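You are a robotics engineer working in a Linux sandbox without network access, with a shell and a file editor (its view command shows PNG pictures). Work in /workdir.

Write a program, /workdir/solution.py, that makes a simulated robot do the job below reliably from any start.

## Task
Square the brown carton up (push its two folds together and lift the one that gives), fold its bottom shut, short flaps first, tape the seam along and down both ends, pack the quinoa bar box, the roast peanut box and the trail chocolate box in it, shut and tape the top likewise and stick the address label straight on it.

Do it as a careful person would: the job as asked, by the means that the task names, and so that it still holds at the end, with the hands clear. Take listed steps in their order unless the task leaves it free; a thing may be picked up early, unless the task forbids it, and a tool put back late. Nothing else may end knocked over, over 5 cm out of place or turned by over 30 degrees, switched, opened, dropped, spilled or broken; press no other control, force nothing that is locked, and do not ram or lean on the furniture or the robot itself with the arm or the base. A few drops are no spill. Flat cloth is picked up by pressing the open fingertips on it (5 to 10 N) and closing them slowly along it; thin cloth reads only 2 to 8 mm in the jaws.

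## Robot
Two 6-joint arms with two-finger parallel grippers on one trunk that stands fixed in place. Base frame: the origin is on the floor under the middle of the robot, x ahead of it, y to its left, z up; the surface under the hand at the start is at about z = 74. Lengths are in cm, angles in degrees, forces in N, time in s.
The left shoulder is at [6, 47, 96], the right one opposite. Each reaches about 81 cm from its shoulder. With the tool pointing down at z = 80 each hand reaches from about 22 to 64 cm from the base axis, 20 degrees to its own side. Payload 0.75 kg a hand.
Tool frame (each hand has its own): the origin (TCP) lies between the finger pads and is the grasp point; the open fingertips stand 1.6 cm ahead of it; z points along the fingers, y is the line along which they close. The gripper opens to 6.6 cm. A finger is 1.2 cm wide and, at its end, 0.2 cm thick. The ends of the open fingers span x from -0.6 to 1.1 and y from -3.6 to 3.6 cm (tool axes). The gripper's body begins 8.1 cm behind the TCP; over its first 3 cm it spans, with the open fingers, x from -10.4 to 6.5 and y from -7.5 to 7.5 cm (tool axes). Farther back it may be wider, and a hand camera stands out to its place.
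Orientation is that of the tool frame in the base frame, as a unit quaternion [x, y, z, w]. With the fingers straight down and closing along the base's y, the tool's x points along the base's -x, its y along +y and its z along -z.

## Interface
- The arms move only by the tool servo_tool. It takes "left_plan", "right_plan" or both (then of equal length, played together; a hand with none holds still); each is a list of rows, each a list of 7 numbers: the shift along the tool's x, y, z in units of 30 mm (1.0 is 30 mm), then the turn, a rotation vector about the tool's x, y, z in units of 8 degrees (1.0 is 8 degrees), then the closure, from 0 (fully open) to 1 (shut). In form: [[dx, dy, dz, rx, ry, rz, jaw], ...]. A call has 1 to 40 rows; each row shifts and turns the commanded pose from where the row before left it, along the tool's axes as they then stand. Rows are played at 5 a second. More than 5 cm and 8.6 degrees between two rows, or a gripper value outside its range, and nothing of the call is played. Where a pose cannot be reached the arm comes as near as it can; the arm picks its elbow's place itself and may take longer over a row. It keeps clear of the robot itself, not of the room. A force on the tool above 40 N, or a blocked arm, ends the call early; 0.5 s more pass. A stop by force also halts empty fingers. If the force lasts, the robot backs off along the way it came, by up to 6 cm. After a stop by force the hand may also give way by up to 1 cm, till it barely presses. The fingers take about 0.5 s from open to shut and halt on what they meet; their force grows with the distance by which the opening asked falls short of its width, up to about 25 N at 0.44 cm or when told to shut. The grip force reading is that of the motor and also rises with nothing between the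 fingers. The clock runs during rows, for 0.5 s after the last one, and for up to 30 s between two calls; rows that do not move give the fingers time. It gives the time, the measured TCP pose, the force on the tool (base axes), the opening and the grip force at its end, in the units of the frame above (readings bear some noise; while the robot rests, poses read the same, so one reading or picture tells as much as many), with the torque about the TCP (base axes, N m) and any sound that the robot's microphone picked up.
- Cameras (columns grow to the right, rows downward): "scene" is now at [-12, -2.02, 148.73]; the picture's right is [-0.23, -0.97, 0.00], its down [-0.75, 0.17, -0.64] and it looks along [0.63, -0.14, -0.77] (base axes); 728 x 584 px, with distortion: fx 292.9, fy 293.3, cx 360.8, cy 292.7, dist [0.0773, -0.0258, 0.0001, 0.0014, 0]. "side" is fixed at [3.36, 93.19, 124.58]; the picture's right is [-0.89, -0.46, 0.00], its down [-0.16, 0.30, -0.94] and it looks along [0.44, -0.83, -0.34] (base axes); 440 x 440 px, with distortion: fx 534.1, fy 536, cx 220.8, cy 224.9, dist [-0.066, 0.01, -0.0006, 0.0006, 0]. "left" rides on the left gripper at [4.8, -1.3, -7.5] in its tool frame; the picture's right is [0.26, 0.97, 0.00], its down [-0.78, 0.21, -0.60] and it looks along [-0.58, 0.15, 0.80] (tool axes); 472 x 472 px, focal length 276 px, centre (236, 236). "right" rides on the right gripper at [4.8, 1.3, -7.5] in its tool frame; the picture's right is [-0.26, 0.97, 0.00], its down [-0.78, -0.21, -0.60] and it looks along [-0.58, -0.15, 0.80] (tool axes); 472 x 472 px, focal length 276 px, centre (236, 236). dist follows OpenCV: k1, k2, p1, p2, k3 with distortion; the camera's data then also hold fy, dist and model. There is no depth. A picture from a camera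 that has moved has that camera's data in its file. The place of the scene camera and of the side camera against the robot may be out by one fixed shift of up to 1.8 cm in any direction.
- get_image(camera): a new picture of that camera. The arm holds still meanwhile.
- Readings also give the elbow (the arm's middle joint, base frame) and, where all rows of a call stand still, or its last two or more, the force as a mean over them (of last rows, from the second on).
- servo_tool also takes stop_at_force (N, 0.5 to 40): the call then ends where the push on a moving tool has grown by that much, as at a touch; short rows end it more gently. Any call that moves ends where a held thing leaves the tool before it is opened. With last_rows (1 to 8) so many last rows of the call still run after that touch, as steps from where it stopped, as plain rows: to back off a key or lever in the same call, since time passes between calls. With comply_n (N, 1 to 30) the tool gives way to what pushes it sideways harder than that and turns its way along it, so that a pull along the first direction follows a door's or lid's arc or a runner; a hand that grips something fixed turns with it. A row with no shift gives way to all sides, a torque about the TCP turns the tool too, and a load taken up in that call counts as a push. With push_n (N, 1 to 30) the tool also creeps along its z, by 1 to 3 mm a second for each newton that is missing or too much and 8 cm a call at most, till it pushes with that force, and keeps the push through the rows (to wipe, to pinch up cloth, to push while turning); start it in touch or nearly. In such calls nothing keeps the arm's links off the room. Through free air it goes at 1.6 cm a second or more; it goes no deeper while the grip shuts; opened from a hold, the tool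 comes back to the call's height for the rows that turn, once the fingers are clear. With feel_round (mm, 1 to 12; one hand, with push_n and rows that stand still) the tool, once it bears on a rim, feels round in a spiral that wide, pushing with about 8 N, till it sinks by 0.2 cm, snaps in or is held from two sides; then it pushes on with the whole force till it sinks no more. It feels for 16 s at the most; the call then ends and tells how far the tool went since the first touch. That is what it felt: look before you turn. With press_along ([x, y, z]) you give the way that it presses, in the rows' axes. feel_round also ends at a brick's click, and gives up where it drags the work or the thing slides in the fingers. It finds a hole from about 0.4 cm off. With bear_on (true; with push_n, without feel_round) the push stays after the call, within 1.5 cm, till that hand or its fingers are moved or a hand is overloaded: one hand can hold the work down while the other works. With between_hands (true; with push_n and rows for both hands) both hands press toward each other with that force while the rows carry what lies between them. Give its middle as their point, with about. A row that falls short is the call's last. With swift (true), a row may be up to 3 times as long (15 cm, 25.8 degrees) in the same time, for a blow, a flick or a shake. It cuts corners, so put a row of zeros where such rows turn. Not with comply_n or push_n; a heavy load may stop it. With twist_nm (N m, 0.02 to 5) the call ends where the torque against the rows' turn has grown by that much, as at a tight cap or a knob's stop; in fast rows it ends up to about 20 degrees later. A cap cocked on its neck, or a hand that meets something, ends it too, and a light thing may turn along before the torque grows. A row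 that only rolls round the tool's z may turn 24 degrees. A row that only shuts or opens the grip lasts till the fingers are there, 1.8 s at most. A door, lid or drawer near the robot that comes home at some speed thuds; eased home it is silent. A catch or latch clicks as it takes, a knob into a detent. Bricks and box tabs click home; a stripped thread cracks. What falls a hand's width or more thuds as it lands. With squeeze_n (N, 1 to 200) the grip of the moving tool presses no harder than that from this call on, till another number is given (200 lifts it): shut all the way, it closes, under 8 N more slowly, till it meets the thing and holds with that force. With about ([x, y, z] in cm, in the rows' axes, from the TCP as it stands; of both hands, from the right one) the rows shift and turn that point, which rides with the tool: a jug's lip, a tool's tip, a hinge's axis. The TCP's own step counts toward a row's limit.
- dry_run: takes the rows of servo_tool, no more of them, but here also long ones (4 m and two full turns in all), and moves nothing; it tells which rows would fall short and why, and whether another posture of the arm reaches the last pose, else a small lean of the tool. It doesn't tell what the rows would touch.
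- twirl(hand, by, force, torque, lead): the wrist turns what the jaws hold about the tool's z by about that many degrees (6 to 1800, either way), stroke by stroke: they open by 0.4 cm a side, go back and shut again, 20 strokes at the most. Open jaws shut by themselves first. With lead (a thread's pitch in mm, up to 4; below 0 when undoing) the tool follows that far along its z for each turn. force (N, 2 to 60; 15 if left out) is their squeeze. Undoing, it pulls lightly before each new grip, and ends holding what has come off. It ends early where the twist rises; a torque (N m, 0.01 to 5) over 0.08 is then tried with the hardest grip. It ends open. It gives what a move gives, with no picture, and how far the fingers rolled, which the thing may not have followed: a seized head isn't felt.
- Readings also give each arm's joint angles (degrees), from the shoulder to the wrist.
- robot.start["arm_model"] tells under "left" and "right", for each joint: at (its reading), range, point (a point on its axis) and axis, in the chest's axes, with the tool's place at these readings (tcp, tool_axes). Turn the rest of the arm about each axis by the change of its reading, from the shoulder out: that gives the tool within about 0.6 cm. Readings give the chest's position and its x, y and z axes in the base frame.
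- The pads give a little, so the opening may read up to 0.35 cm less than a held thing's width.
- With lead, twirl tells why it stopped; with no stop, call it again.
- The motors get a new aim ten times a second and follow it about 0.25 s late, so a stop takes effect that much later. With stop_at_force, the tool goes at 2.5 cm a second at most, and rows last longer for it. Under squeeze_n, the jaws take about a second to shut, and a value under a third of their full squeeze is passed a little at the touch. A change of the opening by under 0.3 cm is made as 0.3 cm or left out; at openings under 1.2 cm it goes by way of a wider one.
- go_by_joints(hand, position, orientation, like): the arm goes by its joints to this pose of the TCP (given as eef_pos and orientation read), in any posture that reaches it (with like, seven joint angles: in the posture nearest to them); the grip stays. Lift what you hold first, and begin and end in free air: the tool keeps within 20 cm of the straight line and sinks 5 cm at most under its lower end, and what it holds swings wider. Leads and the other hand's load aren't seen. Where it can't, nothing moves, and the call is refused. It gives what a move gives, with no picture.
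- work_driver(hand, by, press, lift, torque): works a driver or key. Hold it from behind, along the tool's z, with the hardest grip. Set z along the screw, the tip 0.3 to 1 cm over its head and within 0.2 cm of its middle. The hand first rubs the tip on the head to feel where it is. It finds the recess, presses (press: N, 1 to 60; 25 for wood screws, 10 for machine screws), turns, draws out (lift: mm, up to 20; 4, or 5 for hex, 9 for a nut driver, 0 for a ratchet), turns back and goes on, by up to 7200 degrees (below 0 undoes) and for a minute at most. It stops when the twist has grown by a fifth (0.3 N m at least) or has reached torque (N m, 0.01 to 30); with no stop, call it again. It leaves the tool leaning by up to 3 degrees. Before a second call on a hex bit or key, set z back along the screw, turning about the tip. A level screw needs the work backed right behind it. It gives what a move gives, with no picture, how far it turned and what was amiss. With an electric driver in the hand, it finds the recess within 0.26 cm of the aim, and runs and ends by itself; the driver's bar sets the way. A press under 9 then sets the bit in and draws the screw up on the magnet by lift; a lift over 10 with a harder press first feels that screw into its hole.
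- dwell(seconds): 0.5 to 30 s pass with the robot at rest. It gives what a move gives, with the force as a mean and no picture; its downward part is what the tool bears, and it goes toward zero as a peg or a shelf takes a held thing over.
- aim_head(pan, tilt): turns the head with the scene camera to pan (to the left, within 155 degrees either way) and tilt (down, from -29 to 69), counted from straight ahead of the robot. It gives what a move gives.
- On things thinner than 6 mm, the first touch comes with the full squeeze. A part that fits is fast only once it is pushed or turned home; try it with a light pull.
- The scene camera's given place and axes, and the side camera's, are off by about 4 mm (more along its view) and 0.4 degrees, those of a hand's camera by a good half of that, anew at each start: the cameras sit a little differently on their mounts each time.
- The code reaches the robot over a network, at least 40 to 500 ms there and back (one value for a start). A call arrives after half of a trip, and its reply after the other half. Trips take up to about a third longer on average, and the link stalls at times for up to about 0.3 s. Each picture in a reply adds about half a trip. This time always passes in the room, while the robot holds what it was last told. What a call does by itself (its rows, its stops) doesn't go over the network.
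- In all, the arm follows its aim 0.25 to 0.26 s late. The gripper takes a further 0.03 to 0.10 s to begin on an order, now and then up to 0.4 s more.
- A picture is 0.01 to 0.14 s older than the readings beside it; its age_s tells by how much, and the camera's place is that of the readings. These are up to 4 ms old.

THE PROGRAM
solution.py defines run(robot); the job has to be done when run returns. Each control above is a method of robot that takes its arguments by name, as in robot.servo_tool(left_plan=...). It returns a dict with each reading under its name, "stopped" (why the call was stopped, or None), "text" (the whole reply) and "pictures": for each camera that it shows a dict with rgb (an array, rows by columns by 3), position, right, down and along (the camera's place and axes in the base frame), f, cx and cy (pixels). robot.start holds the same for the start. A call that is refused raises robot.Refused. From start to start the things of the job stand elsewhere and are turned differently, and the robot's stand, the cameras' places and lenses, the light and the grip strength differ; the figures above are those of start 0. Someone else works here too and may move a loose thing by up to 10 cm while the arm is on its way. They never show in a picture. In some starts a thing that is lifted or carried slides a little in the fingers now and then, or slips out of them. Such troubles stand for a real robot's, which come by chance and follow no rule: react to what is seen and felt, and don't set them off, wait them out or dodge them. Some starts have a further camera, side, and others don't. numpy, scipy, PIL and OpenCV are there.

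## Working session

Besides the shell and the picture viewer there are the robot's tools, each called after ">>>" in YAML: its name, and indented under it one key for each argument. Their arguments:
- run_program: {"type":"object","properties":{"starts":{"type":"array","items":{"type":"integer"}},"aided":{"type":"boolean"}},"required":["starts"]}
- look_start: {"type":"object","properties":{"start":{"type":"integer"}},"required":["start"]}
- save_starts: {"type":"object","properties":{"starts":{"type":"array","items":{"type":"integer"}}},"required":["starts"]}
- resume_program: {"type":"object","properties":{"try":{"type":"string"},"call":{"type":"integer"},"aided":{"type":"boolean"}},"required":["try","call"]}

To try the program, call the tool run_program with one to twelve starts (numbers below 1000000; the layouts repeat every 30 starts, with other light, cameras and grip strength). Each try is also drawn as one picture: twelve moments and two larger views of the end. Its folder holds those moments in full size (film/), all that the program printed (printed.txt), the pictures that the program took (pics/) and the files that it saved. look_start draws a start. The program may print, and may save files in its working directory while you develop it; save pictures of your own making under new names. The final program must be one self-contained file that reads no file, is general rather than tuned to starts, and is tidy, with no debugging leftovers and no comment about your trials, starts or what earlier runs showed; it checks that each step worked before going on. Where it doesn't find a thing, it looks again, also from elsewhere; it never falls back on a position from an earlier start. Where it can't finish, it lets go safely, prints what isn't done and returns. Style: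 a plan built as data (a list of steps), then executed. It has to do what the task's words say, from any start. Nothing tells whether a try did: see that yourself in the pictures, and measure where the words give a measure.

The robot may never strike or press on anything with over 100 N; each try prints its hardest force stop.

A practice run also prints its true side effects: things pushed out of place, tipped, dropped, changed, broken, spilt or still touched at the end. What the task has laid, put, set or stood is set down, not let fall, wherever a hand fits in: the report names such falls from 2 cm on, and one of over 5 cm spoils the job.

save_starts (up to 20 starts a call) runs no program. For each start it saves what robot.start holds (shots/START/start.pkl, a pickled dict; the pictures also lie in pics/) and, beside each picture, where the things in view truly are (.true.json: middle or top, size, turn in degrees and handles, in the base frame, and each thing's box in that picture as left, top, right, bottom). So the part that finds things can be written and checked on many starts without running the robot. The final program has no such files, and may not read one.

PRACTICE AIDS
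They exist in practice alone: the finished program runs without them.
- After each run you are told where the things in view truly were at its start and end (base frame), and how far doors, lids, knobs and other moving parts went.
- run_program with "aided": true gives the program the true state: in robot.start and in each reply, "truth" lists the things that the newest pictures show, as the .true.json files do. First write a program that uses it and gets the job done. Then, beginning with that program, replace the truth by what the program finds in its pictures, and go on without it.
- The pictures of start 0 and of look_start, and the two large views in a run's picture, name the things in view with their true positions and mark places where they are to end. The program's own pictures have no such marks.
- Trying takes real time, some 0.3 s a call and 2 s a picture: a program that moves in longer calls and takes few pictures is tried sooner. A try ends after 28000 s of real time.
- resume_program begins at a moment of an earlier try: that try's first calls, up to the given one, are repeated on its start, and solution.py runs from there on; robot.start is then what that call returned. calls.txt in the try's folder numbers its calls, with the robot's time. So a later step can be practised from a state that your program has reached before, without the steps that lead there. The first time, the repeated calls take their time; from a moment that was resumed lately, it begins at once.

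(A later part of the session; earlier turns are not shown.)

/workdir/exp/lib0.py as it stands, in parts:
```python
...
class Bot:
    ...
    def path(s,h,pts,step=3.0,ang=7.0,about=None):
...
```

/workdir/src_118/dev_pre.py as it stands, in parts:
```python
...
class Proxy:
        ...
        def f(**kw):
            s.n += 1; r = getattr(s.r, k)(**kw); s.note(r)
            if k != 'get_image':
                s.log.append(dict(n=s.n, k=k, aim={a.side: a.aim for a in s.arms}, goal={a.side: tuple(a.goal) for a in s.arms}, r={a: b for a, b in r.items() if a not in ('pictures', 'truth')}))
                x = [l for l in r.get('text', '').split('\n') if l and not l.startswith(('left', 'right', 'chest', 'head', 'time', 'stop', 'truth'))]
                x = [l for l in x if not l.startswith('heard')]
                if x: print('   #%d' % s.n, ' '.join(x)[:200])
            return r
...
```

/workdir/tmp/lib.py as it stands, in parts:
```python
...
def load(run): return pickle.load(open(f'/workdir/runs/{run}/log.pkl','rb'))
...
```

View /workdir/tmp/t.png

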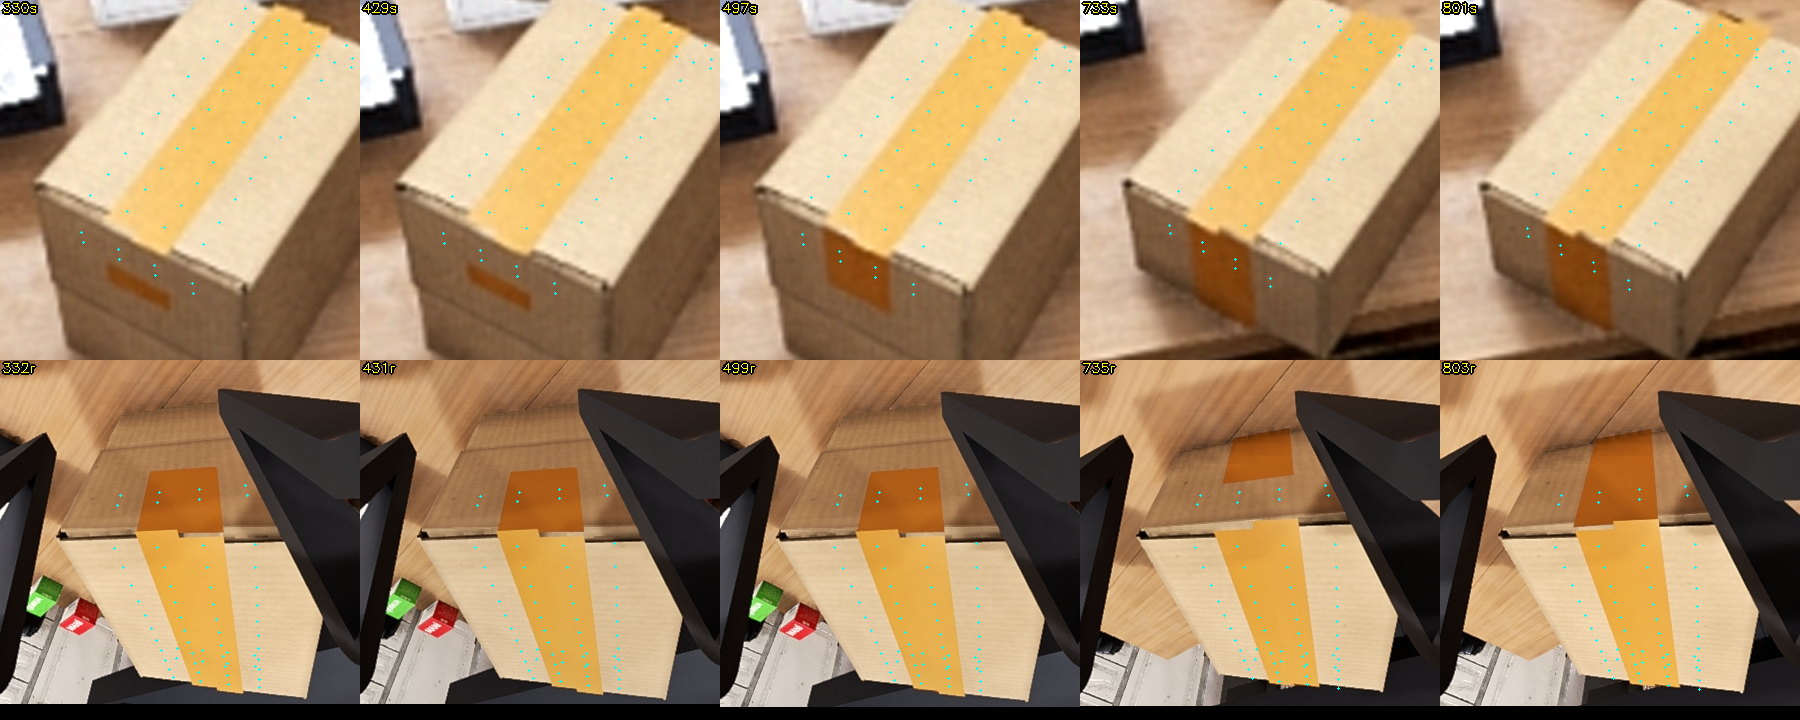

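```bash
cd /workdir; sed -n 116,228p runs/118_start633/notes.txt | grep -v carton | cut -c1-150 | sed 's/  */ /g'; echo; sed -n 260,297p runs/118_start633/notes.txt | grep -v carton | cut -c1-150 | sed 's/  */ /g' | head -14;  sed -n 300,337p runs/118_start633/notes.txt | grep -v carton | cut -c1-150 | sed 's/  */ /g' | head -12
cat > tmp/q.py <<'E'
from lib import *
for d in sorted(glob.glob('/workdir/runs/118_*')):
    L=load(os.path.basename(d)); f=[e['r']['right_finger_force'] for e in L['log'] if abs(e['r']['right_opening']-2.2)<0.1 and e['r']['right_finger_force']>5]
    print(os.path.basename(d),np.median(f))
E
cd tmp; python3 q.py
```

```text
#354 (-13.8, 3.0, -15.0, -90.0) roller [-15.1 -0.1 3.2] true [-14.7 -0.2 3.4] [-8. -0. -7.] 2.18 thud
#355 gauge [0. 0.2 0.2] q 12
#356 (-13.3, -4.2, -25.0, -90.0) roller [-15.1 -0.1 -4. ] true [-14.8 -0.5 -3.9] [ 0. -0. -2.] 2.18 
#357 (-11.3, -4.2, -25.0, -90.0, 0.0) roller [-13. -0. -4.6] true [-12.5 -0.2 -4.4] [10. 1. -4.] 2.18 
#358 (-11.3, -4.2, -25.0, -90.0, 9.0) roller [-11.4 -0.2 -4.8] true [-12.1 -0.6 -5.5] [10. -2. -2.] 2.33 rip
#359 (-11.3, -0.5, -25.0, -90.0, 0.0) roller [-13.3 -0.2 -0.9] true [-12.8 -0.5 -0.8] [ 6. 1. -4.] 2.18 
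#360 (-13.8, 3.0, -15.0, -90.0) roller [-15.4 0. 2.6] true [-14.9 -0.3 2.5] [ 2. 0. -6.] 2.18 
#361 gauge [ 0.2 0.1 -0. ] q 10
#362 (-13.3, -4.2, -25.0, -90.0) roller [-15.3 -0.1 -4.3] true [-14.7 -0.5 -4.2] [-3. 0. -4.] 2.18 
#363 (-11.3, -4.2, -25.0, -90.0, 0.0) roller [-13.1 -0. -4.9] true [-12.7 -0.4 -4.9] [ 9. 1. -4.] 2.18 
#364 (-11.3, -4.2, -25.0, -90.0, 10.0) roller [-11.2 -0.2 -5. ] true [-12.1 -0.4 -6.2] [ 8. -2. -4.] 2.35 
#365 (-11.3, -0.5, -25.0, -90.0, 0.0) roller [-13.3 -0. -1. ] true [-12.8 -0.4 -1.2] [ 3. 1. -5.] 2.18 rip
#366 (-11.8, 1.8, -12.5, -90.0) roller [-13.4 -0.2 1.5] true [-13.1 -0.4 1.1] [ 9. 2. -1.] 2.18 
#368 (-10.2, 0.8, 0.0, 0.0, 0.0) roller [-10.2 -0.1 1.6] true [-9.7 -0.5 1.4] [ 7. 3. -2.] 2.18 
#369 gauge [ 0.6 -0.2 -0. ] q 10
#371 (-10.2, 0.8, 0.0, 0.0, 0.0) roller [-10.2 0. 1.6] true [-9.8 -0.3 1.3] [ 6. 4. -2.] 2.18 
#372 (-10.2, 0.0, 0.0, 0.0, 12.0) roller [-10.6 -0.2 1.3] true [-9.5 -0.2 1.2] [ 2. -0. 14.] 2.21 rip
#373 (-10.2, 0.0, 0.0, 0.0, 12.0) roller [-10.6 -0.2 1.3] true [-9.5 -0.1 1.2] [ 2. -1. 13.] 2.21 
#374 (-7.6, 0.0, 2.7, 0.0, 12.0) roller [-8.1 0.4 1.1] true [-6.9 0.2 1.2] [4. 0. 9.] 2.21 rip
#375 (-5.2, 0.0, 5.5, 0.0, 12.0) roller [-5.4 0.2 0.8] true [-4.6 0.4 1.2] [4. 2. 8.] 2.18 rip
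#376 (-2.8, 0.0, 8.3, 0.0, 12.0) roller [-3. 0.1 0.7] true [-2.2 0.3 1.2] [4. 2. 7.] 2.18 rip
#378 gauge [ 0.2 -0.1 0.3] q 10
#379 (-0.3, 0.0, 12.6, 0.0, 12.0) roller [-0.2 -0. 0.8] true [0.5 0. 1.2] [4. 3. 7.] 2.18 rip, rip
#380 (2.3, 0.0, 17.1, 0.0, 12.0) roller [ 1.9 -0.1 0.8] true [2.1 0.2 1.2] [ 0. -3. 9.] 2.21 
#381 (2.3, 0.8, 17.1, 0.0, 0.0) roller [ 3.6 -0.1 1.8] true [4.4 0.2 2.1] [-1. -1. -7.] 2.18 rip
#383 (-1.3, 0.8, 10.9, 0.0, 0.0) roller [-1.1 -0.1 1.9] true [-0.5 -0.1 2.3] [-2. -1. -6.] 2.18 
#384 gauge [ 0.1 -0.3 0.2] q 8
#386 (-1.3, 0.8, 10.9, 0.0, 0.0) roller [-1.2 0.2 1.5] true [-0.5 0. 1.9] [ 1. 1. -3.] 2.18 
#387 (-1.3, 0.0, 10.9, 0.0, 12.0) roller [-1.5 -0.1 0.7] true [-0.8 0. 1.2] [ 1. 0. 11.] 2.18 rip
#388 (-1.3, 0.0, 10.9, 0.0, 12.0) roller [-1.5 -0.1 0.7] true [-0.8 0. 1.2] [ 2. 1. 11.] 2.18 
#389 (2.8, 0.0, 17.9, 0.0, 12.0) roller [1.3 0.3 0.6] true [1.1 0.3 1.2] [-0. -3. 6.] 2.26 rip
#390 (4.9, 0.0, 22.9, 0.0, 12.0) roller [4.5 0.1 0.4] true [3.8 0.4 1.2] [-1. -4. 3.] 2.3 rip
#391 (7.5, 0.0, 31.2, 0.0, 12.0) roller [7.7 0.1 0.4] true [6.7 0.3 1.2] [-1. -5. 2.] 2.35 rip, rip
#392 (10.1, 0.0, 39.3, 0.0, 12.0) roller [10.1 -0. 0.5] true [9.2 0.3 1.2] [-0. -5. 3.] 2.35 rip
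#393 (12.5, 0.0, 50.0) 0.5 roller [13.9 0.3 0.7] true [15.1 0.6 -0.5] [ 0. -7. -6.] 2.21 rip
#395 (12.2, 0.0, 56.0, 90.0) 0.5 roller [13.9 0.3 -1.3] true [14.9 0.7 -2.5] [ 0. 5. -5.] 2.21 
#396 (11.8, -1.9, 62.0, 90.0) 0.5 roller [13. 0.6 -2.4] true [14. 0.9 -3.6] [-0. -2. -2.] 2.21 
#397 (11.3, -1.9, 62.0, 90.0, 0.0) 0.5 roller [12.3 0.4 -2.1] true [13.2 1. -3.3] [ 0. -4. -4.] 2.21 
#398 (11.3, -1.9, 62.0, 90.0, 7.0) 0.5 roller [11.5 0.3 -2. ] true [13.2 0.7 -4.2] [-3. 1. -2.] 2.33 
#399 (11.3, -1.9, 62.0, 90.0, 9.0) 0.5 roller [11.2 0.4 -2. ] true [13.2 0.7 -4.3] [-3. -1. -4.] 2.35 snap, rip
#400 (11.3, -5.7, 62.0, 90.0, 0.0) 0.5 roller [12.5 0.2 -6.3] true [14.3 0.6 -8.6] [ 1. -4. -4.] 2.35 
#401 (11.8, -1.9, 62.0, 90.0) 0.9 roller [12.8 0.7 -3. ] true [14.7 1.2 -5.2] [-0. 0. -6.] 2.35 
#402 gauge [-0.1 -0.5 1.2] q 3
#403 (11.3, -1.9, 62.0, 90.0, 0.0) 0.9 roller [12.4 0.8 -3.1] true [14.2 0. -5.3] [-0. 7. -6.] 2.35 
#404 (11.3, -1.9, 62.0, 90.0, 9.0) 0.9 roller [11.2 0.8 -2.9] true [13. 0.2 -5.2] [-3. 6. -5.] 2.35 
#405 (11.3, -5.7, 62.0, 90.0, 0.0) 0.9 roller [12.4 0.5 -6.5] true [14.7 -0.2 -9.1] [ 1. -0. -5.] 2.35 
#406 (11.8, -1.9, 62.0, 90.0) roller [12.9 -0.2 -3.1] true [14.9 -0.8 -5.5] [ 0. 1. -8.] 2.35 
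#407 gauge [-0. -0.3 0.9] q 4
#408 (11.3, -1.9, 62.0, 90.0, 0.0) roller [12.5 -0.1 -3.2] true [14.5 -1.6 -5.5] [-1. 8. -5.] 2.35 
#409 (11.3, -1.9, 62.0, 90.0, 9.0) roller [11.1 -0.3 -3. ] true [13.4 -1.8 -5.5] [-4. 9. -5.] 2.38 
#410 (11.3, -5.7, 62.0, 90.0, 0.0) roller [12.5 -0.3 -6.4] true [14.8 -1.7 -9. ] [ 0. -1. -4.] 2.38 
#411 (11.8, -1.9, 62.0, 90.0) -0.9 roller [12.9 -0.9 -3. ] true [15.2 -2.4 -5.6] [ 0. 0. -7.] 2.38 
#412 gauge [-0.5 -0.3 0.2] q 3
#413 (11.3, -1.9, 62.0, 90.0, 0.0) -0.9 roller [12.5 -0.9 -3.2] true [14.7 -2.6 -5.7] [-1. 7. -6.] 2.38 
#414 (11.3, -1.9, 62.0, 90.0, 9.0) -0.9 roller [11. -1. -2.9] true [13.2 -2.7 -5.5] [-4. 5. -4.] 2.38 
#415 (11.3, -5.7, 62.0, 90.0, 0.0) -0.9 roller [12.5 -1.2 -6.4] true [14.9 -2.9 -9. ] [-0. -1. -4.] 2.38 
#416 (11.8, -4.0, 36.0, 90.0) 0.5 roller [13. 0.5 -4.7] true [16.1 -1.1 -6.1] [-0. -3. -4.] 2.38 
#417 (11.8, -4.0, 36.0, 90.0) 0.5 roller [12.9 0.4 -4.6] true [16.2 -1.4 -6.1] [-0. -4. -4.] 2.38 
#418 (11.8, -4.0, 36.0, 90.0) 0.5 roller [12.8 0.4 -4.6] true [16. -1.4 -5.9] [-0. -4. -5.] 2.38 
#419 (0.0, 8.0, 10.0) 0.5 roller [-0.2 0.5 8.8] true [ 1.6 -2.7 8.6] [-4. -3. -7.] 2.23 snap
#429 taped [1 1 1 1 1 1 1 1 1 1 1 0 0]
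#431 taped [1 1 1 1 1 1 1 1 1 1 1 1 1]
#432 TROUBLE the tape has gaps [('dev', 'steps(job, int(FROM) if SNAP else 0)'), ('steps', 't = carry_out(job, actions)'), ('carry_out', 'action(job, 
#453 (-13.8, 3.0, -15.0, -90.0) roller [-15. -0.1 3.3] true [-14.8 -0.2 3.6] [-8. -1. -8.] 2.18 
#454 gauge [-0.1 0.3 0.2] q 12
#455 (-13.3, -4.2, -25.0, -90.0) roller [-15.2 -0.2 -3.9] true [-14.7 -0.5 -3.7] [ 2. 0. -3.] 2.18 
#456 (-11.3, -4.2, -25.0, -90.0, 0.0) roller [-13. -0.1 -4.5] true [-12.5 -0.4 -4.3] [10. 0. -4.] 2.18 
#457 (-11.3, -4.2, -25.0, -90.0, 9.0) roller [-11.2 -0.3 -4.6] true [-12. -0.6 -5.4] [10. -1. -4.] 2.35 rip
#458 (-11.3, -0.5, -25.0, -90.0, 0.0) roller [-13.3 -0.1 -0.6] true [-12.6 -0.4 -0.6] [ 4. -0. -6.] 2.18 rip
#459 (-11.8, 1.8, -12.5, -90.0) roller [-13.5 -0. 1.6] true [-12.8 -0.5 1.5] [ 9. 2. -2.] 2.18 
#461 (-10.2, 0.8, 0.0, 0.0, 0.0) roller [-10.4 -0. 1.9] true [-9.8 -0.3 1.7] [ 8. 3. -2.] 2.18 
#462 gauge [ 0.5 -0.1 0. ] q 10
#464 (-10.2, 0.8, 0.0, 0.0, 0.0) roller [-10.2 0. 1.9] true [-9.6 -0.2 1.8] [ 7. 3. -2.] 2.18 
#465 (-10.2, 0.0, 0.0, 0.0, 12.0) roller [-10.2 -0.2 1.2] true [-9.2 -0.3 1.2] [ 2. -0. 11.] 2.18 rip
#466 (-10.2, 0.0, 0.0, 0.0, 12.0) roller [-10.2 -0.2 1.2] true [-9.2 -0.3 1.2] [ 4. 1. 12.] 2.18 
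#467 (-7.6, 0.0, 2.7, 0.0, 12.0) roller [-8.1 0.4 1. ] true [-7.1 0.5 1.3] [4. 1. 7.] 2.18 rip
#468 (-5.2, 0.0, 5.5, 0.0, 12.0) roller [-5.3 0.2 0.8] true [-4.5 0.1 1.2] [4. 1. 7.] 2.18 rip
#469 (-2.8, 0.0, 8.3, 0.0, 12.0) roller [-2.9 0. 0.8] true [-2. -0.2 1.2] [3. 1. 4.] 2.18 rip
#471 gauge [ 0.1 -0.2 0. ] q 10
#472 (-0.3, 0.0, 12.6, 0.0, 12.0) roller [-0.2 0. 0.7] true [0.6 0.1 1.2] [4. 3. 6.] 2.18 rip, rip
#473 (2.3, 0.0, 17.1, 0.0, 12.0) roller [ 2.1 -0. 0.8] true [ 2.9 -0.1 1.2] [-1. -2. 8.] 2.18 rip
#474 (4.9, 0.0, 22.9, 0.0, 12.0) roller [ 4.9 -0.1 0.7] true [ 5.6 -0.2 1.2] [-0. -5. 4.] 2.21 rip
#475 (7.5, 0.0, 31.2, 0.0, 12.0) roller [ 7.7 -0.1 0.7] true [8.4 0.2 1.1] [ 0. -4. 2.] 2.21 rip, rip
#476 (10.1, 0.0, 39.3, 0.0, 12.0) roller [10.3 0. 0.7] true [10.9 0.3 1.1] [-0. -6. 1.] 2.23 rip
#477 (12.5, 0.0, 50.0) 0.5 roller [13.6 0.2 1.1] true [14.5 0.5 1.2] [-0. -6. -5.] 2.18 
#479 (12.2, 0.0, 56.0, 90.0) 0.5 roller [13.8 0.3 -0.6] true [15.1 0.7 -0.9] [-0. 7. -4.] 2.18 
#480 (11.8, -1.9, 62.0, 90.0) 0.5 roller [13.2 0.3 -1.8] true [14.3 0.6 -1.9] [-0. -2. -2.] 2.18 
#481 (11.3, -1.9, 62.0, 90.0, 0.0) 0.5 roller [12.3 0.3 -1.4] true [13.4 0.5 -1.6] [ 1. -7. -4.] 2.18 
#482 (11.3, -1.9, 62.0, 90.0, 7.0) 0.5 roller [11.5 0.4 -1.5] true [13.2 0.9 -2.3] [-2. -2. -3.] 2.26 
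#483 (11.3, -1.9, 62.0, 90.0, 9.0) 0.5 roller [10.8 0.4 -1.5] true [13.1 0.6 -3. ] [-3. -0. -4.] 2.35 rip
#484 (11.3, -5.7, 62.0, 90.0, 0.0) 0.5 roller [12.5 0.2 -6.1] true [15.1 0.5 -7.8] [-1. -1. -5.] 2.35 rip
#485 (11.8, -4.0, 36.0, 90.0) 0.5 roller [13. 0.5 -4.1] true [15.7 0.4 -4.6] [-0. -4. -6.] 2.35 
#486 (11.8, -4.0, 36.0, 90.0) 0.5 roller [13. 0.5 -4.1] true [15.7 0.5 -4.8] [ 1. -4. -5.] 2.35 snap
#487 (0.0, 8.0, 10.0) 0.5 roller [-0.1 0.5 9.3] true [1.8 0.3 9.8] [-4. -3. -8.] 2.26 
#497 taped [1 1 1 1 1 1 1 1 1 1 1 1 1]
#499 taped [1 1 1 1 1 1 1 1 1 1 1 1 1]

#675 -- 25 tape the top
#689 (-13.8, 3.0, -15.0, -90.0) roller [-15.2 0. 3.2] true [-14.8 -0.1 3.1] [-5. -1. -6.] 2.18 
#690 gauge [ 0.1 -0.1 0.6] q 11
#691 (-13.3, -4.2, -25.0, -90.0) roller [-14.9 0.1 -4.1] true [-14.6 -0.5 -4.2] [-6. -0. -5.] 2.18 
#692 (-11.3, -4.2, -25.0, -90.0, 0.0) roller [-13. 0.1 -4.7] true [-12.6 -0.6 -4.8] [ 8. 1. -5.] 2.18 
#693 (-11.3, -4.2, -25.0, -90.0, 9.0) roller [-11.4 0.1 -4.9] true [-12.3 -0.6 -6. ] [ 8. -2. -4.] 2.3 rip, snap, rip
#694 (-11.3, -0.5, -25.0, -90.0, 0.0) roller [-13.1 0.1 -0.8] true [-12.9 -0.6 -1.3] [ 2. -0. -5.] 2.18 snap, rip
#695 (-11.8, 1.8, -12.5, -90.0) roller [-13.4 0.2 1.5] true [-13.3 -0.6 1. ] [ 7. 2. -4.] 2.18 
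#697 (-10.2, 0.8, 0.0, 0.0, 0.0) roller [-10.4 0.1 1.6] true [-10.3 -0.7 1.3] [ 4. 0. -4.] 2.18 
#698 gauge [ 0.7 -0.1 -0.3] q 11
#700 (-10.2, 0.8, 0.0, 0.0, 0.0) roller [-10.1 -0.1 1.9] true [-10. -0.4 1.6] [-3. -1. -4.] 2.18 
#701 (-10.2, 0.0, 0.0, 0.0, 12.0) roller [-10.5 -0.2 1.2] true [-9.9 -0.1 0.9] [ 3. 1. 11.] 2.21 snap, rip
#702 (-10.2, 0.0, 0.0, 0.0, 12.0) roller [-10.5 -0.2 1.1] true [-9.8 -0.2 0.9] [ 4. -0. 13.] 2.21 
#703 (-7.6, 0.0, 2.7, 0.0, 12.0) roller [-8.2 0.5 0.9] true [-7.5 0.5 1. ] [5. 0. 7.] 2.21 rip
#757 (-13.8, 3.0, -15.0, -90.0) roller [-15.2 -0. 3.4] true [-14.9 -0.5 3.8] [-6. -1. -6.] 2.18 
#758 gauge [-0. 0.3 0.2] q 11
#759 (-13.3, -4.2, -25.0, -90.0) roller [-14.9 0.1 -3.9] true [-14.5 -0.5 -3.4] [-5. -1. -4.] 2.18 
#760 (-11.3, -4.2, -25.0, -90.0, 0.0) roller [-13. -0.1 -4.5] true [-12.5 -0.5 -4.1] [ 9. 2. -6.] 2.18 
#761 (-11.3, -4.2, -25.0, -90.0, 9.0) roller [-11. -0.2 -4.5] true [-12.4 -0.7 -5.4] [ 7. -2. -3.] 2.38 rip
#762 (-11.3, -0.5, -25.0, -90.0, 0.0) roller [-13.2 -0.1 -0.9] true [-12.8 -0.5 -0.8] [ 3. -0. -6.] 2.18 rip
#763 (-11.8, 1.8, -12.5, -90.0) roller [-13.4 -0.1 1.7] true [-12.9 -0.5 1.7] [ 8. 1. -4.] 2.18 
#765 (-10.2, 0.8, 0.0, 0.0, 0.0) roller [-10.4 -0. 1.9] true [-9.6 -0.3 1.9] [ 6. 2. -4.] 2.18 
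#766 gauge [ 0.5 -0.4 -0.1] q 9
#768 (-10.2, 0.8, 0.0, 0.0, 0.0) roller [-10.2 0.1 1.9] true [-9.5 -0.1 2. ] [-1. -1. -7.] 2.18 
#769 (-10.2, 0.0, 0.0, 0.0, 12.0) roller [-10.3 0.2 0.8] true [-9.6 -0.2 0.9] [ 2. -1. 10.] 2.18 rip
#770 (-10.2, 0.0, 0.0, 0.0, 12.0) roller [-10.3 0.2 0.8] true [-9.7 -0. 0.9] [ 1. -1. 10.] 2.18 
118_start600 32.0
118_start607 33.0
118_start611 31.0
118_start612 26.0
118_start613 32.9
118_start614 33.0
118_start615 29.0
118_start618 25.05
118_start619 33.0
118_start620 33.0
118_start633 22.0
118_start637 33.0
```

```bash
cd /workdir; cat > tmp/near.py <<'E'
import re,glob,sys,os,numpy as np
from lib import load
for b in sys.argv[1:]:
  for d in sorted(glob.glob(f'/workdir/runs/{b}_*')):
    if not os.path.exists(d+'/notes.txt'): continue
    L=load(os.path.basename(d)); f=[e['r']['right_finger_force'] for e in L['log'] if abs(e['r']['right_opening']-2.2)<0.1 and e['r']['right_finger_force']>5]
    out=''; tops=[]
    for l in open(d+'/notes.txt'):
        m=re.match(r'#(\d+)\s+\((.*?)\)\s+(\S*)\s*roller \[(.*?)\] true \[(.*?)\] \[(.*?)\] (\S+) ?(.*)',l)
        if m:
            s=[float(x) for x in m[2].split(',')]; r=np.array(m[4].split(),float); t=np.array(m[5].split(),float); snd=m[8].replace('rip','r').replace('snap','S').replace(', ','')
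            if len(s)==5 and s[3]==0 and s[4]>0: tops.append(float(m[7]))
            if s[0]==12.5: out+=' top<=%.2f dz %.1f |'%(max(tops),t[2]-r[2]); tops=[]
            if s[0]==11.3 and s[1]==-1.9 and s[4]>0: out+=' %d:%.1f(%.2f)%s'%(s[4],t[2],float(m[7]),snd)
            if s[0]==11.3 and s[1]==-5.7: out+=' >%s;'%snd
        if ' taped ' in l and out: print(d[-11:].replace('start',''),'%.0f'%np.median(f),out,l.split()[-2:]); out=''
E
cd tmp; python3 near.py 114 115 116 118 | cut -c1-230
```

```text
14_301 32  top<=2.18 dz 0.2 | 7:-2.0(2.18)r >r; ['1', '1]']
14_301 32  top<=2.18 dz -0.2 | 7:-2.2(2.18)r >rSr; ['1', '1]']
14_309 30  top<=2.18 dz 0.2 | 7:-2.1(2.18) 9:-2.4(2.21)r >r; ['1', '1]']
14_309 30  top<=2.18 dz 0.0 | 7:-2.3(2.18)r >rSr; ['1', '1]']
14_310 24  top<=2.27 dz -0.2 | 7:-3.0(2.27) 9:-3.6(2.32)r >r; ['1', '1]']
14_310 24  top<=2.18 dz 0.1 | 7:-2.3(2.21)r >rSr; ['1', '1]']
14_318 32  top<=2.18 dz 0.2 | 7:-2.3(2.18)r >r; ['1', '1]']
14_318 32  top<=2.18 dz 0.2 | 7:-2.2(2.20)r >rrSr; ['1', '1]']
14_319 21  top<=2.24 dz -0.1 | 7:-2.8(2.24)r >r; ['1', '1]']
14_319 21  top<=2.19 dz -0.2 | 7:-3.1(2.30) 9:-3.8(2.35)r >rSr; ['1', '1]']
14_320 33  top<=2.20 dz 0.2 | 7:-2.1(2.20)r >r; ['1', '1]']
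14_320 33  top<=2.17 dz 0.0 | 7:-2.2(2.17)r >r; ['1', '1]']
14_344 33  top<=2.20 dz 0.1 | 7:-2.1(2.17)r >r; ['1', '1]']
14_344 33  top<=2.17 dz 0.2 | 7:-2.0(2.20)r >rSr; ['1', '1]']
14_373 33  top<=2.19 dz 0.1 | 7:-2.5(2.23)r >r; ['1', '1]']
14_375 33  top<=2.18 dz 0.2 | 7:-2.0(2.18)r >r; ['1', '1]']
14_375 33  top<=2.18 dz -0.1 | 7:-2.3(2.18)r >rSr; ['1', '1]']
114_72 33  top<=2.20 dz 0.1 | 7:-2.1(2.20)r >r; ['1', '1]']
114_72 33  top<=2.20 dz -0.2 | 7:-2.8(2.20)r >rSr; ['1', '1]']
114_73 25  top<=2.20 dz 0.0 | 7:-2.5(2.23)r >r; ['1', '1]']
114_73 25  top<=2.20 dz 0.1 | 7:-2.9(2.26)r >; 9:-4.6(2.36) >; 9:-5.0(2.39)r >Sr; ['1', '1]']
16_354 29  top<=2.20 dz 0.2 | 7:-2.2(2.20)r >r; ['1', '1]']
16_354 29  top<=2.18 dz 0.0 | 7:-2.9(2.23)r >Sr; ['1', '1]']
16_373 33  top<=2.19 dz 0.1 | 7:-2.2(2.19)r >r; ['1', '1]']
16_373 33  top<=2.20 dz -0.3 | 7:-2.9(2.19)r >; 9:-4.6(2.31) >; 9:-4.6(2.34)r >Sr; ['1', '1]']
16_402 28  top<=2.21 dz 0.1 | 7:-1.7(2.18)r >r; ['1', '1]']
16_402 28  top<=2.18 dz -0.1 | 7:-2.2(2.21)r >rSr; ['1', '1]']
16_403 33  top<=2.18 dz 0.1 | 7:-2.1(2.21)r >r; ['1', '1]']
16_403 33  top<=2.18 dz -0.1 | 7:-2.5(2.18)r >rSr; ['1', '1]']
16_404 33  top<=2.20 dz 0.1 | 7:-2.1(2.20)r >r; ['1', '1]']
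16_404 33  top<=2.18 dz 0.1 | 7:-2.4(2.18)r >; 9:-3.9(2.27) >; 9:-3.9(2.29)r >rSr; ['1', '1]']
16_405 33  top<=2.18 dz 0.3 | 7:-1.6(2.18)r >r; ['1', '1]']
16_405 33  top<=2.18 dz 0.0 | 7:-2.3(2.18)r >rSr; ['1', '1]']
16_406 33  top<=2.18 dz 0.2 | 7:-1.7(2.19)r >r; ['1', '1]']
16_406 33  top<=2.19 dz 0.1 | 7:-2.6(2.19)r >rSr; ['1', '1]']
16_407 28  top<=2.20 dz 0.1 | 7:-1.9(2.20) 9:-2.2(2.23)r >r; ['1', '1]']
16_407 28  top<=2.18 dz 0.0 | 7:-2.3(2.20)r >rSr; ['1', '1]']
16_408 21  top<=2.24 dz 0.0 | 7:-3.3(2.33) 9:-3.9(2.39)r >r; ['1', '1]']
16_408 21  top<=2.21 dz 0.0 | 7:-3.5(2.33) 9:-3.9(2.36)r >rSrr; ['1', '1]']
16_409 33  top<=2.18 dz 0.4 | 7:-2.0(2.18)r >r; ['1', '1]']
16_409 33  top<=2.18 dz -0.1 | 7:-2.4(2.18)r >; 9:-3.5(2.21) >; 9:-3.8(2.26) >rSr; ['1', '1]']
16_410 33  top<=2.19 dz 0.1 | 7:-1.8(2.21)r >r; ['1', '1]']
16_410 33  top<=2.21 dz -0.1 | 7:-3.7(2.26)r >; 9:-5.7(2.37)rSr >rr; ['1', '1]']
116_73 25  top<=2.20 dz 0.1 | 7:-2.6(2.26) 9:-3.2(2.29) 11:-3.6(2.36)r >r; ['1', '1]']
116_73 25  top<=2.20 dz -0.1 | 7:-2.6(2.23)r >; 9:-4.1(2.33) >; 9:-4.6(2.39)r >Sr; ['1', '1]']
18_600 32  top<=2.18 dz 0.2 | 7:-2.0(2.18)r >r; ['1', '1]']
18_607 33  top<=2.19 dz 0.1 | 7:-2.0(2.19)r >r; ['1', '1]']
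18_607 33  top<=2.19 dz 0.0 | 7:-2.2(2.19)r >Sr; ['1', '1]']
18_611 31  top<=2.19 dz 0.2 | 7:-2.3(2.20)r >r; ['1', '1]']
18_611 31  top<=2.20 dz -0.2 | 7:-3.2(2.19)r >rSr; ['1', '1]']
18_612 26  top<=2.21 dz 0.2 | 7:-2.1(2.21)r >r; ['1', '1]']
18_612 26  top<=2.21 dz -0.2 | 7:-2.4(2.21)r >rSr; ['1', '1]']
18_613 33  top<=2.18 dz 0.4 | 7:-2.0(2.18)r >r; ['1', '1]']
18_613 33  top<=2.18 dz 0.0 | 7:-2.0(2.18)r >rrSr; ['1', '1]']
18_614 33  top<=2.23 dz 0.0 | 7:-2.5(2.17)r >r; ['1', '1]']
18_614 33  top<=2.17 dz 0.0 | 7:-2.5(2.19)r >rSr; ['1', '1]']
18_615 29  top<=2.18 dz 0.2 | 7:-1.7(2.18)r >r; ['1', '1]']
18_615 29  top<=2.18 dz 0.1 | 7:-2.4(2.18)r >Sr; ['1', '1]']
18_618 25  top<=2.22 dz -0.1 | 7:-2.7(2.26) 9:-3.3(2.32)r >r; ['1', '1]']
18_618 25  top<=2.18 dz 0.0 | 7:-2.8(2.27)r >rSr; ['1', '1]']
18_619 33  top<=2.17 dz 0.2 | 7:-1.9(2.20)r >r; ['1', '1]']
18_619 33  top<=2.20 dz -0.1 | 7:-2.4(2.20)r >rSr; ['1', '1]']
18_620 33  top<=2.18 dz 0.3 | 7:-1.9(2.18)r >r; ['1', '1]']
18_620 33  top<=2.18 dz 0.1 | 7:-2.4(2.19)r >; 9:-3.6(2.23)r >rSr; ['1', '1]']
18_633 22  top<=2.35 dz -1.0 | 7:-4.8(2.35) 9:-4.8(2.35)Sr >; 9:-5.2(2.35) >; 9:-5.5(2.38) >; 9:-5.5(2.38) >; ['0', '0]']
18_633 22  top<=2.35 dz -1.2 | 7:-4.2(2.33) 9:-4.3(2.35)Sr >; 9:-5.2(2.35) >; 9:-5.5(2.38) >; 9:-5.5(2.38) >; ['0', '0]']
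18_633 22  top<=2.23 dz 0.1 | 7:-2.3(2.26) 9:-3.0(2.35)r >r; ['1', '1]']
18_633 22  top<=2.28 dz -0.5 | 7:-4.0(2.33) 9:-4.1(2.35)r >rSr; ['1', '1]']
18_633 22  top<=2.21 dz -0.2 | 7:-3.5(2.35) 9:-3.9(2.35)r >rSr; ['1', '1]']
18_637 33  top<=2.19 dz 0.3 | 7:-1.8(2.19)r >r; ['1', '1]']
18_637 33  top<=2.19 dz 0.0 | 7:-2.4(2.19)r >rSr; ['1', '1]']
```

```bash
cd /workdir; cat > tmp/far.py <<'E'
import re,glob,sys,os,numpy as np
from lib import load
for b in sys.argv[1:]:
  for d in sorted(glob.glob(f'/workdir/runs/{b}_*')):
    if not os.path.exists(d+'/notes.txt'): continue
    L=load(os.path.basename(d)); f=[e['r']['right_finger_force'] for e in L['log'] if abs(e['r']['right_opening']-2.2)<0.1 and e['r']['right_finger_force']>5]
    out=''; k=0; line=''
    for l in open(d+'/notes.txt'):
        m=re.match(r'#(\d+)\s+\((.*?)\)\s+(\S*)\s*roller \[(.*?)\] true \[(.*?)\] \[(.*?)\] (\S+) ?(.*)',l)
        if m:
            s=[float(x) for x in m[2].split(',')]; r=np.array(m[4].split(),float); t=np.array(m[5].split(),float); snd=m[8].replace('rip','r').replace('snap','S').replace(', ','')
            if s[0]==-11.3 and s[1]==-4.2 and s[4]>0: out+=' %d:%.1f%s'%(s[4],t[2],snd)
            if s[0]==-11.3 and s[1]==-0.5: out+=' >%s;'%snd
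        if ' taped ' in l and out:
            k+=1
            if k%2==0: line+=out+''.join(l.split()[2:4])+' |'; out=''
    print(d[-3:],'%.0f'%np.median(f),line)
E
cd tmp; python3 far.py 114 116 118 | cut -c1-230; cd ..; sed -n 1,75p src/20_arm.py
```

```text
301 32  9:-4.7r >rr;[11 | 9:-4.6r >rr;[11 |
309 30  9:-5.1r >rr;[11 | 9:-5.0r >rr;[11 |
310 24  9:-5.6r >r;[11 | 9:-5.6rSr >Sr;[11 |
318 32  9:-4.5r >rr;[11 | 9:-4.7r >rr;[11 |
319 21  9:-5.4r >; 10:-5.9 >r;[11 | 9:-5.4r >SrSrr;[11 |
320 33  9:-4.5r >rr;[11 | 9:-4.7r >rr;[11 |
344 33  9:-4.8r >rr;[11 | 9:-4.8r >rr;[11 |
354 29 
373 33  9:-5.1r >rr;[11 |
375 33  9:-5.0r >rr;[11 | 9:-5.2r >rr;[11 |
t72 33  9:-5.1r >rr;[11 | 9:-5.3r >rr;[11 |
t73 25  9:-5.1r >rr;[11 | 9:-5.3r >SrSr;[11 |
354 29  9:-5.5r >r;[11 | 9:-5.1r >rr;[11 |
373 33  9:-5.5r >r;[11 | 9:-5.1r >rr;[11 |
402 28  9:-5.3r >rr;[11 | 9:-5.2r >rr;[11 |
403 33  9:-4.9r >rr;[11 | 9:-5.2r >rr;[11 |
404 33  9:-5.1r >rr;[11 | 9:-5.1r >rr;[11 |
405 33  9:-5.1r >rr;[11 | 9:-5.1r >rr;[11 |
406 33  9:-4.6r >rr;[11 | 9:-4.9r >rr;[11 |
407 28  9:-5.2r >rr;[11 | 9:-4.9r >rr;[11 |
408 21  9:-4.9r >r;[11 | 9:-5.1r >rr;[11 |
409 33  9:-4.8r >rr;[11 | 9:-4.5r >rr;[11 |
410 33  9:-4.9r >rr;[11 | 9:-5.4r >SrSrr;[11 |
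t73 25  9:-5.7r >rr;[11 | 9:-5.0r >rr;[11 |
600 32  9:-4.9r >rr;[11 |
607 33  9:-4.4r >rr;[11 | 9:-5.3r >rr;[11 |
611 31  9:-5.3r >rr;[11 | 9:-5.2r >SrSrr;[11 |
612 26  9:-5.4r >rr;[11 | 9:-5.7rSr >Sr;[11 |
613 33  9:-4.8r >rr;[11 | 9:-4.4r >rr;[11 |
614 33  9:-5.1r >rr;[11 | 9:-5.2r >rr;[11 |
615 29  9:-4.9r >rr;[11 | 9:-5.1r >rr;[11 |
618 25  9:-5.1r >rr;[11 | 9:-5.0r >rr;[11 |
619 33  9:-4.8r >rr;[11 | 9:-5.3r >SrSrr;[11 |
620 33  9:-4.9r >rr;[11 | 9:-4.8r >rr;[11 |
633 22  9:-5.6 11:-5.7 13:-5.7 >r; 10:-6.2r >r;[11 | 9:-5.5r >; 10:-6.2 >r;[11 | 9:-5.4r >r;[11 | 9:-6.0rSr >Sr;[00 | 9:-5.4r >r;[11 |
637 33  9:-4.9r >rr;[11 | 9:-4.9r >rr;[11 |

# A waypoint: tool centre, tool axes, opening (None keeps each as it is) and the force to bear with.
Pose = namedtuple("Pose", "p axes gap push", defaults=(None, None, None, np.zeros(3)))


def tip_pose(tip, axes, gap=None, push=np.zeros(3)):
    return Pose(tip - axes[:, 2] * TIP, axes, gap, push)


class Arm:
    """One arm in true coordinates; zero errors, friction and sag are allowed for in what it is told."""

    def __init__(self, side, reading):
        self.side = side
        self.zero = np.zeros(6)         # true minus read joint angles
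        self.mount = np.zeros(6)        # shift and turn of the hand camera on its mount
        self.drift = np.zeros(6)        # direction in which each joint last moved
        self.lever = Z * TIP            # where a push acts, in the tool's axes
        self.read(reading)
        self.gap = OPEN if self.opening > OPEN - 0.4 else 0.0
        self.settle()

    def read(self, reading):
        self.q = np.delete(reading[self.side + "_joint angles"], 2)
        self.opening = reading[self.side + "_opening"]
        self.force = np.array(reading[self.side + "_force"])

    @property
    def pose(self):
        return Pose(*forward(self.side, self.q + self.zero), self.gap)

    @property
    def tip(self):
        return self.pose.p + self.pose.axes[:, 2] * TIP

    @property
    def lag(self):
        """How far the point where the tool bears is held back from its goal."""
        return self.goal.p - self.pose.p + (self.goal.axes - self.pose.axes) @ self.lever

    def aim_for(self, q):
        return forward(self.side, q + FRICTION * self.drift - sag(q))

    def settle(self):
        """Take the present pose as the goal; true while nothing but a carried load acts on the tool."""
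        self.goal, self.aim, self.strain = self.pose, self.aim_for(self.q), np.zeros(6)

    def joints_for(self, pose):
        """Joint angles of a pose, wound up so far that the soft joints bear its push."""
        q = inverse(self.side, pose.p, pose.axes)
        spindles, places = linkage(q)[2:]
        point, push = MIRROR[self.side] @ (pose.p + pose.axes @ self.lever), MIRROR[self.side] @ pose.push
        return q + self.strain + GIVE * (np.cross(point - places, push) * spindles).sum(1)

    def stiffen(self, normal=None):
        """Wind the joints up by what they lag, against a force that was not foreseen; not along a given normal."""
        q = inverse(self.side, *self.goal[:2])
        if normal is None:
            self.strain = np.clip(self.strain + 0.8 * (q - self.q - self.zero) * (STRAIN > 0), -STRAIN, STRAIN)
        else:
            short = inverse(self.side, self.goal.p + self.lag - normal * (self.lag @ normal), self.goal.axes) - q
            self.strain = np.clip(self.strain + 0.7 * short, -STRAIN[0], STRAIN[0])

    def row(self, pose):
        q = self.joints_for(pose)
        self.drift = np.clip(self.drift + (q - self.joints_for(self.goal)) / 0.15, -1, 1)
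        (p0, axes0), (p1, axes1) = self.aim, self.aim_for(q - self.zero)
        self.goal, self.aim, self.gap = pose, (p1, axes1), pose.gap
        return [*map(float, axes0.T @ (p1 - p0) / 3), *map(float, turn_of(axes0.T @ axes1) / 8), 1 - pose.gap / OPEN]

    def through(self, *stops):
        """Waypoints that take the joints evenly from one set of angles to the next."""
        stops = [inverse(self.side, *self.pose[:2]), *stops]
        return [Pose(*forward(self.side, q)) for a, b in zip(stops, stops[1:])
                for q in np.linspace(a, b, int(abs(b - a).max() / 6) + 2)[1:]]
```

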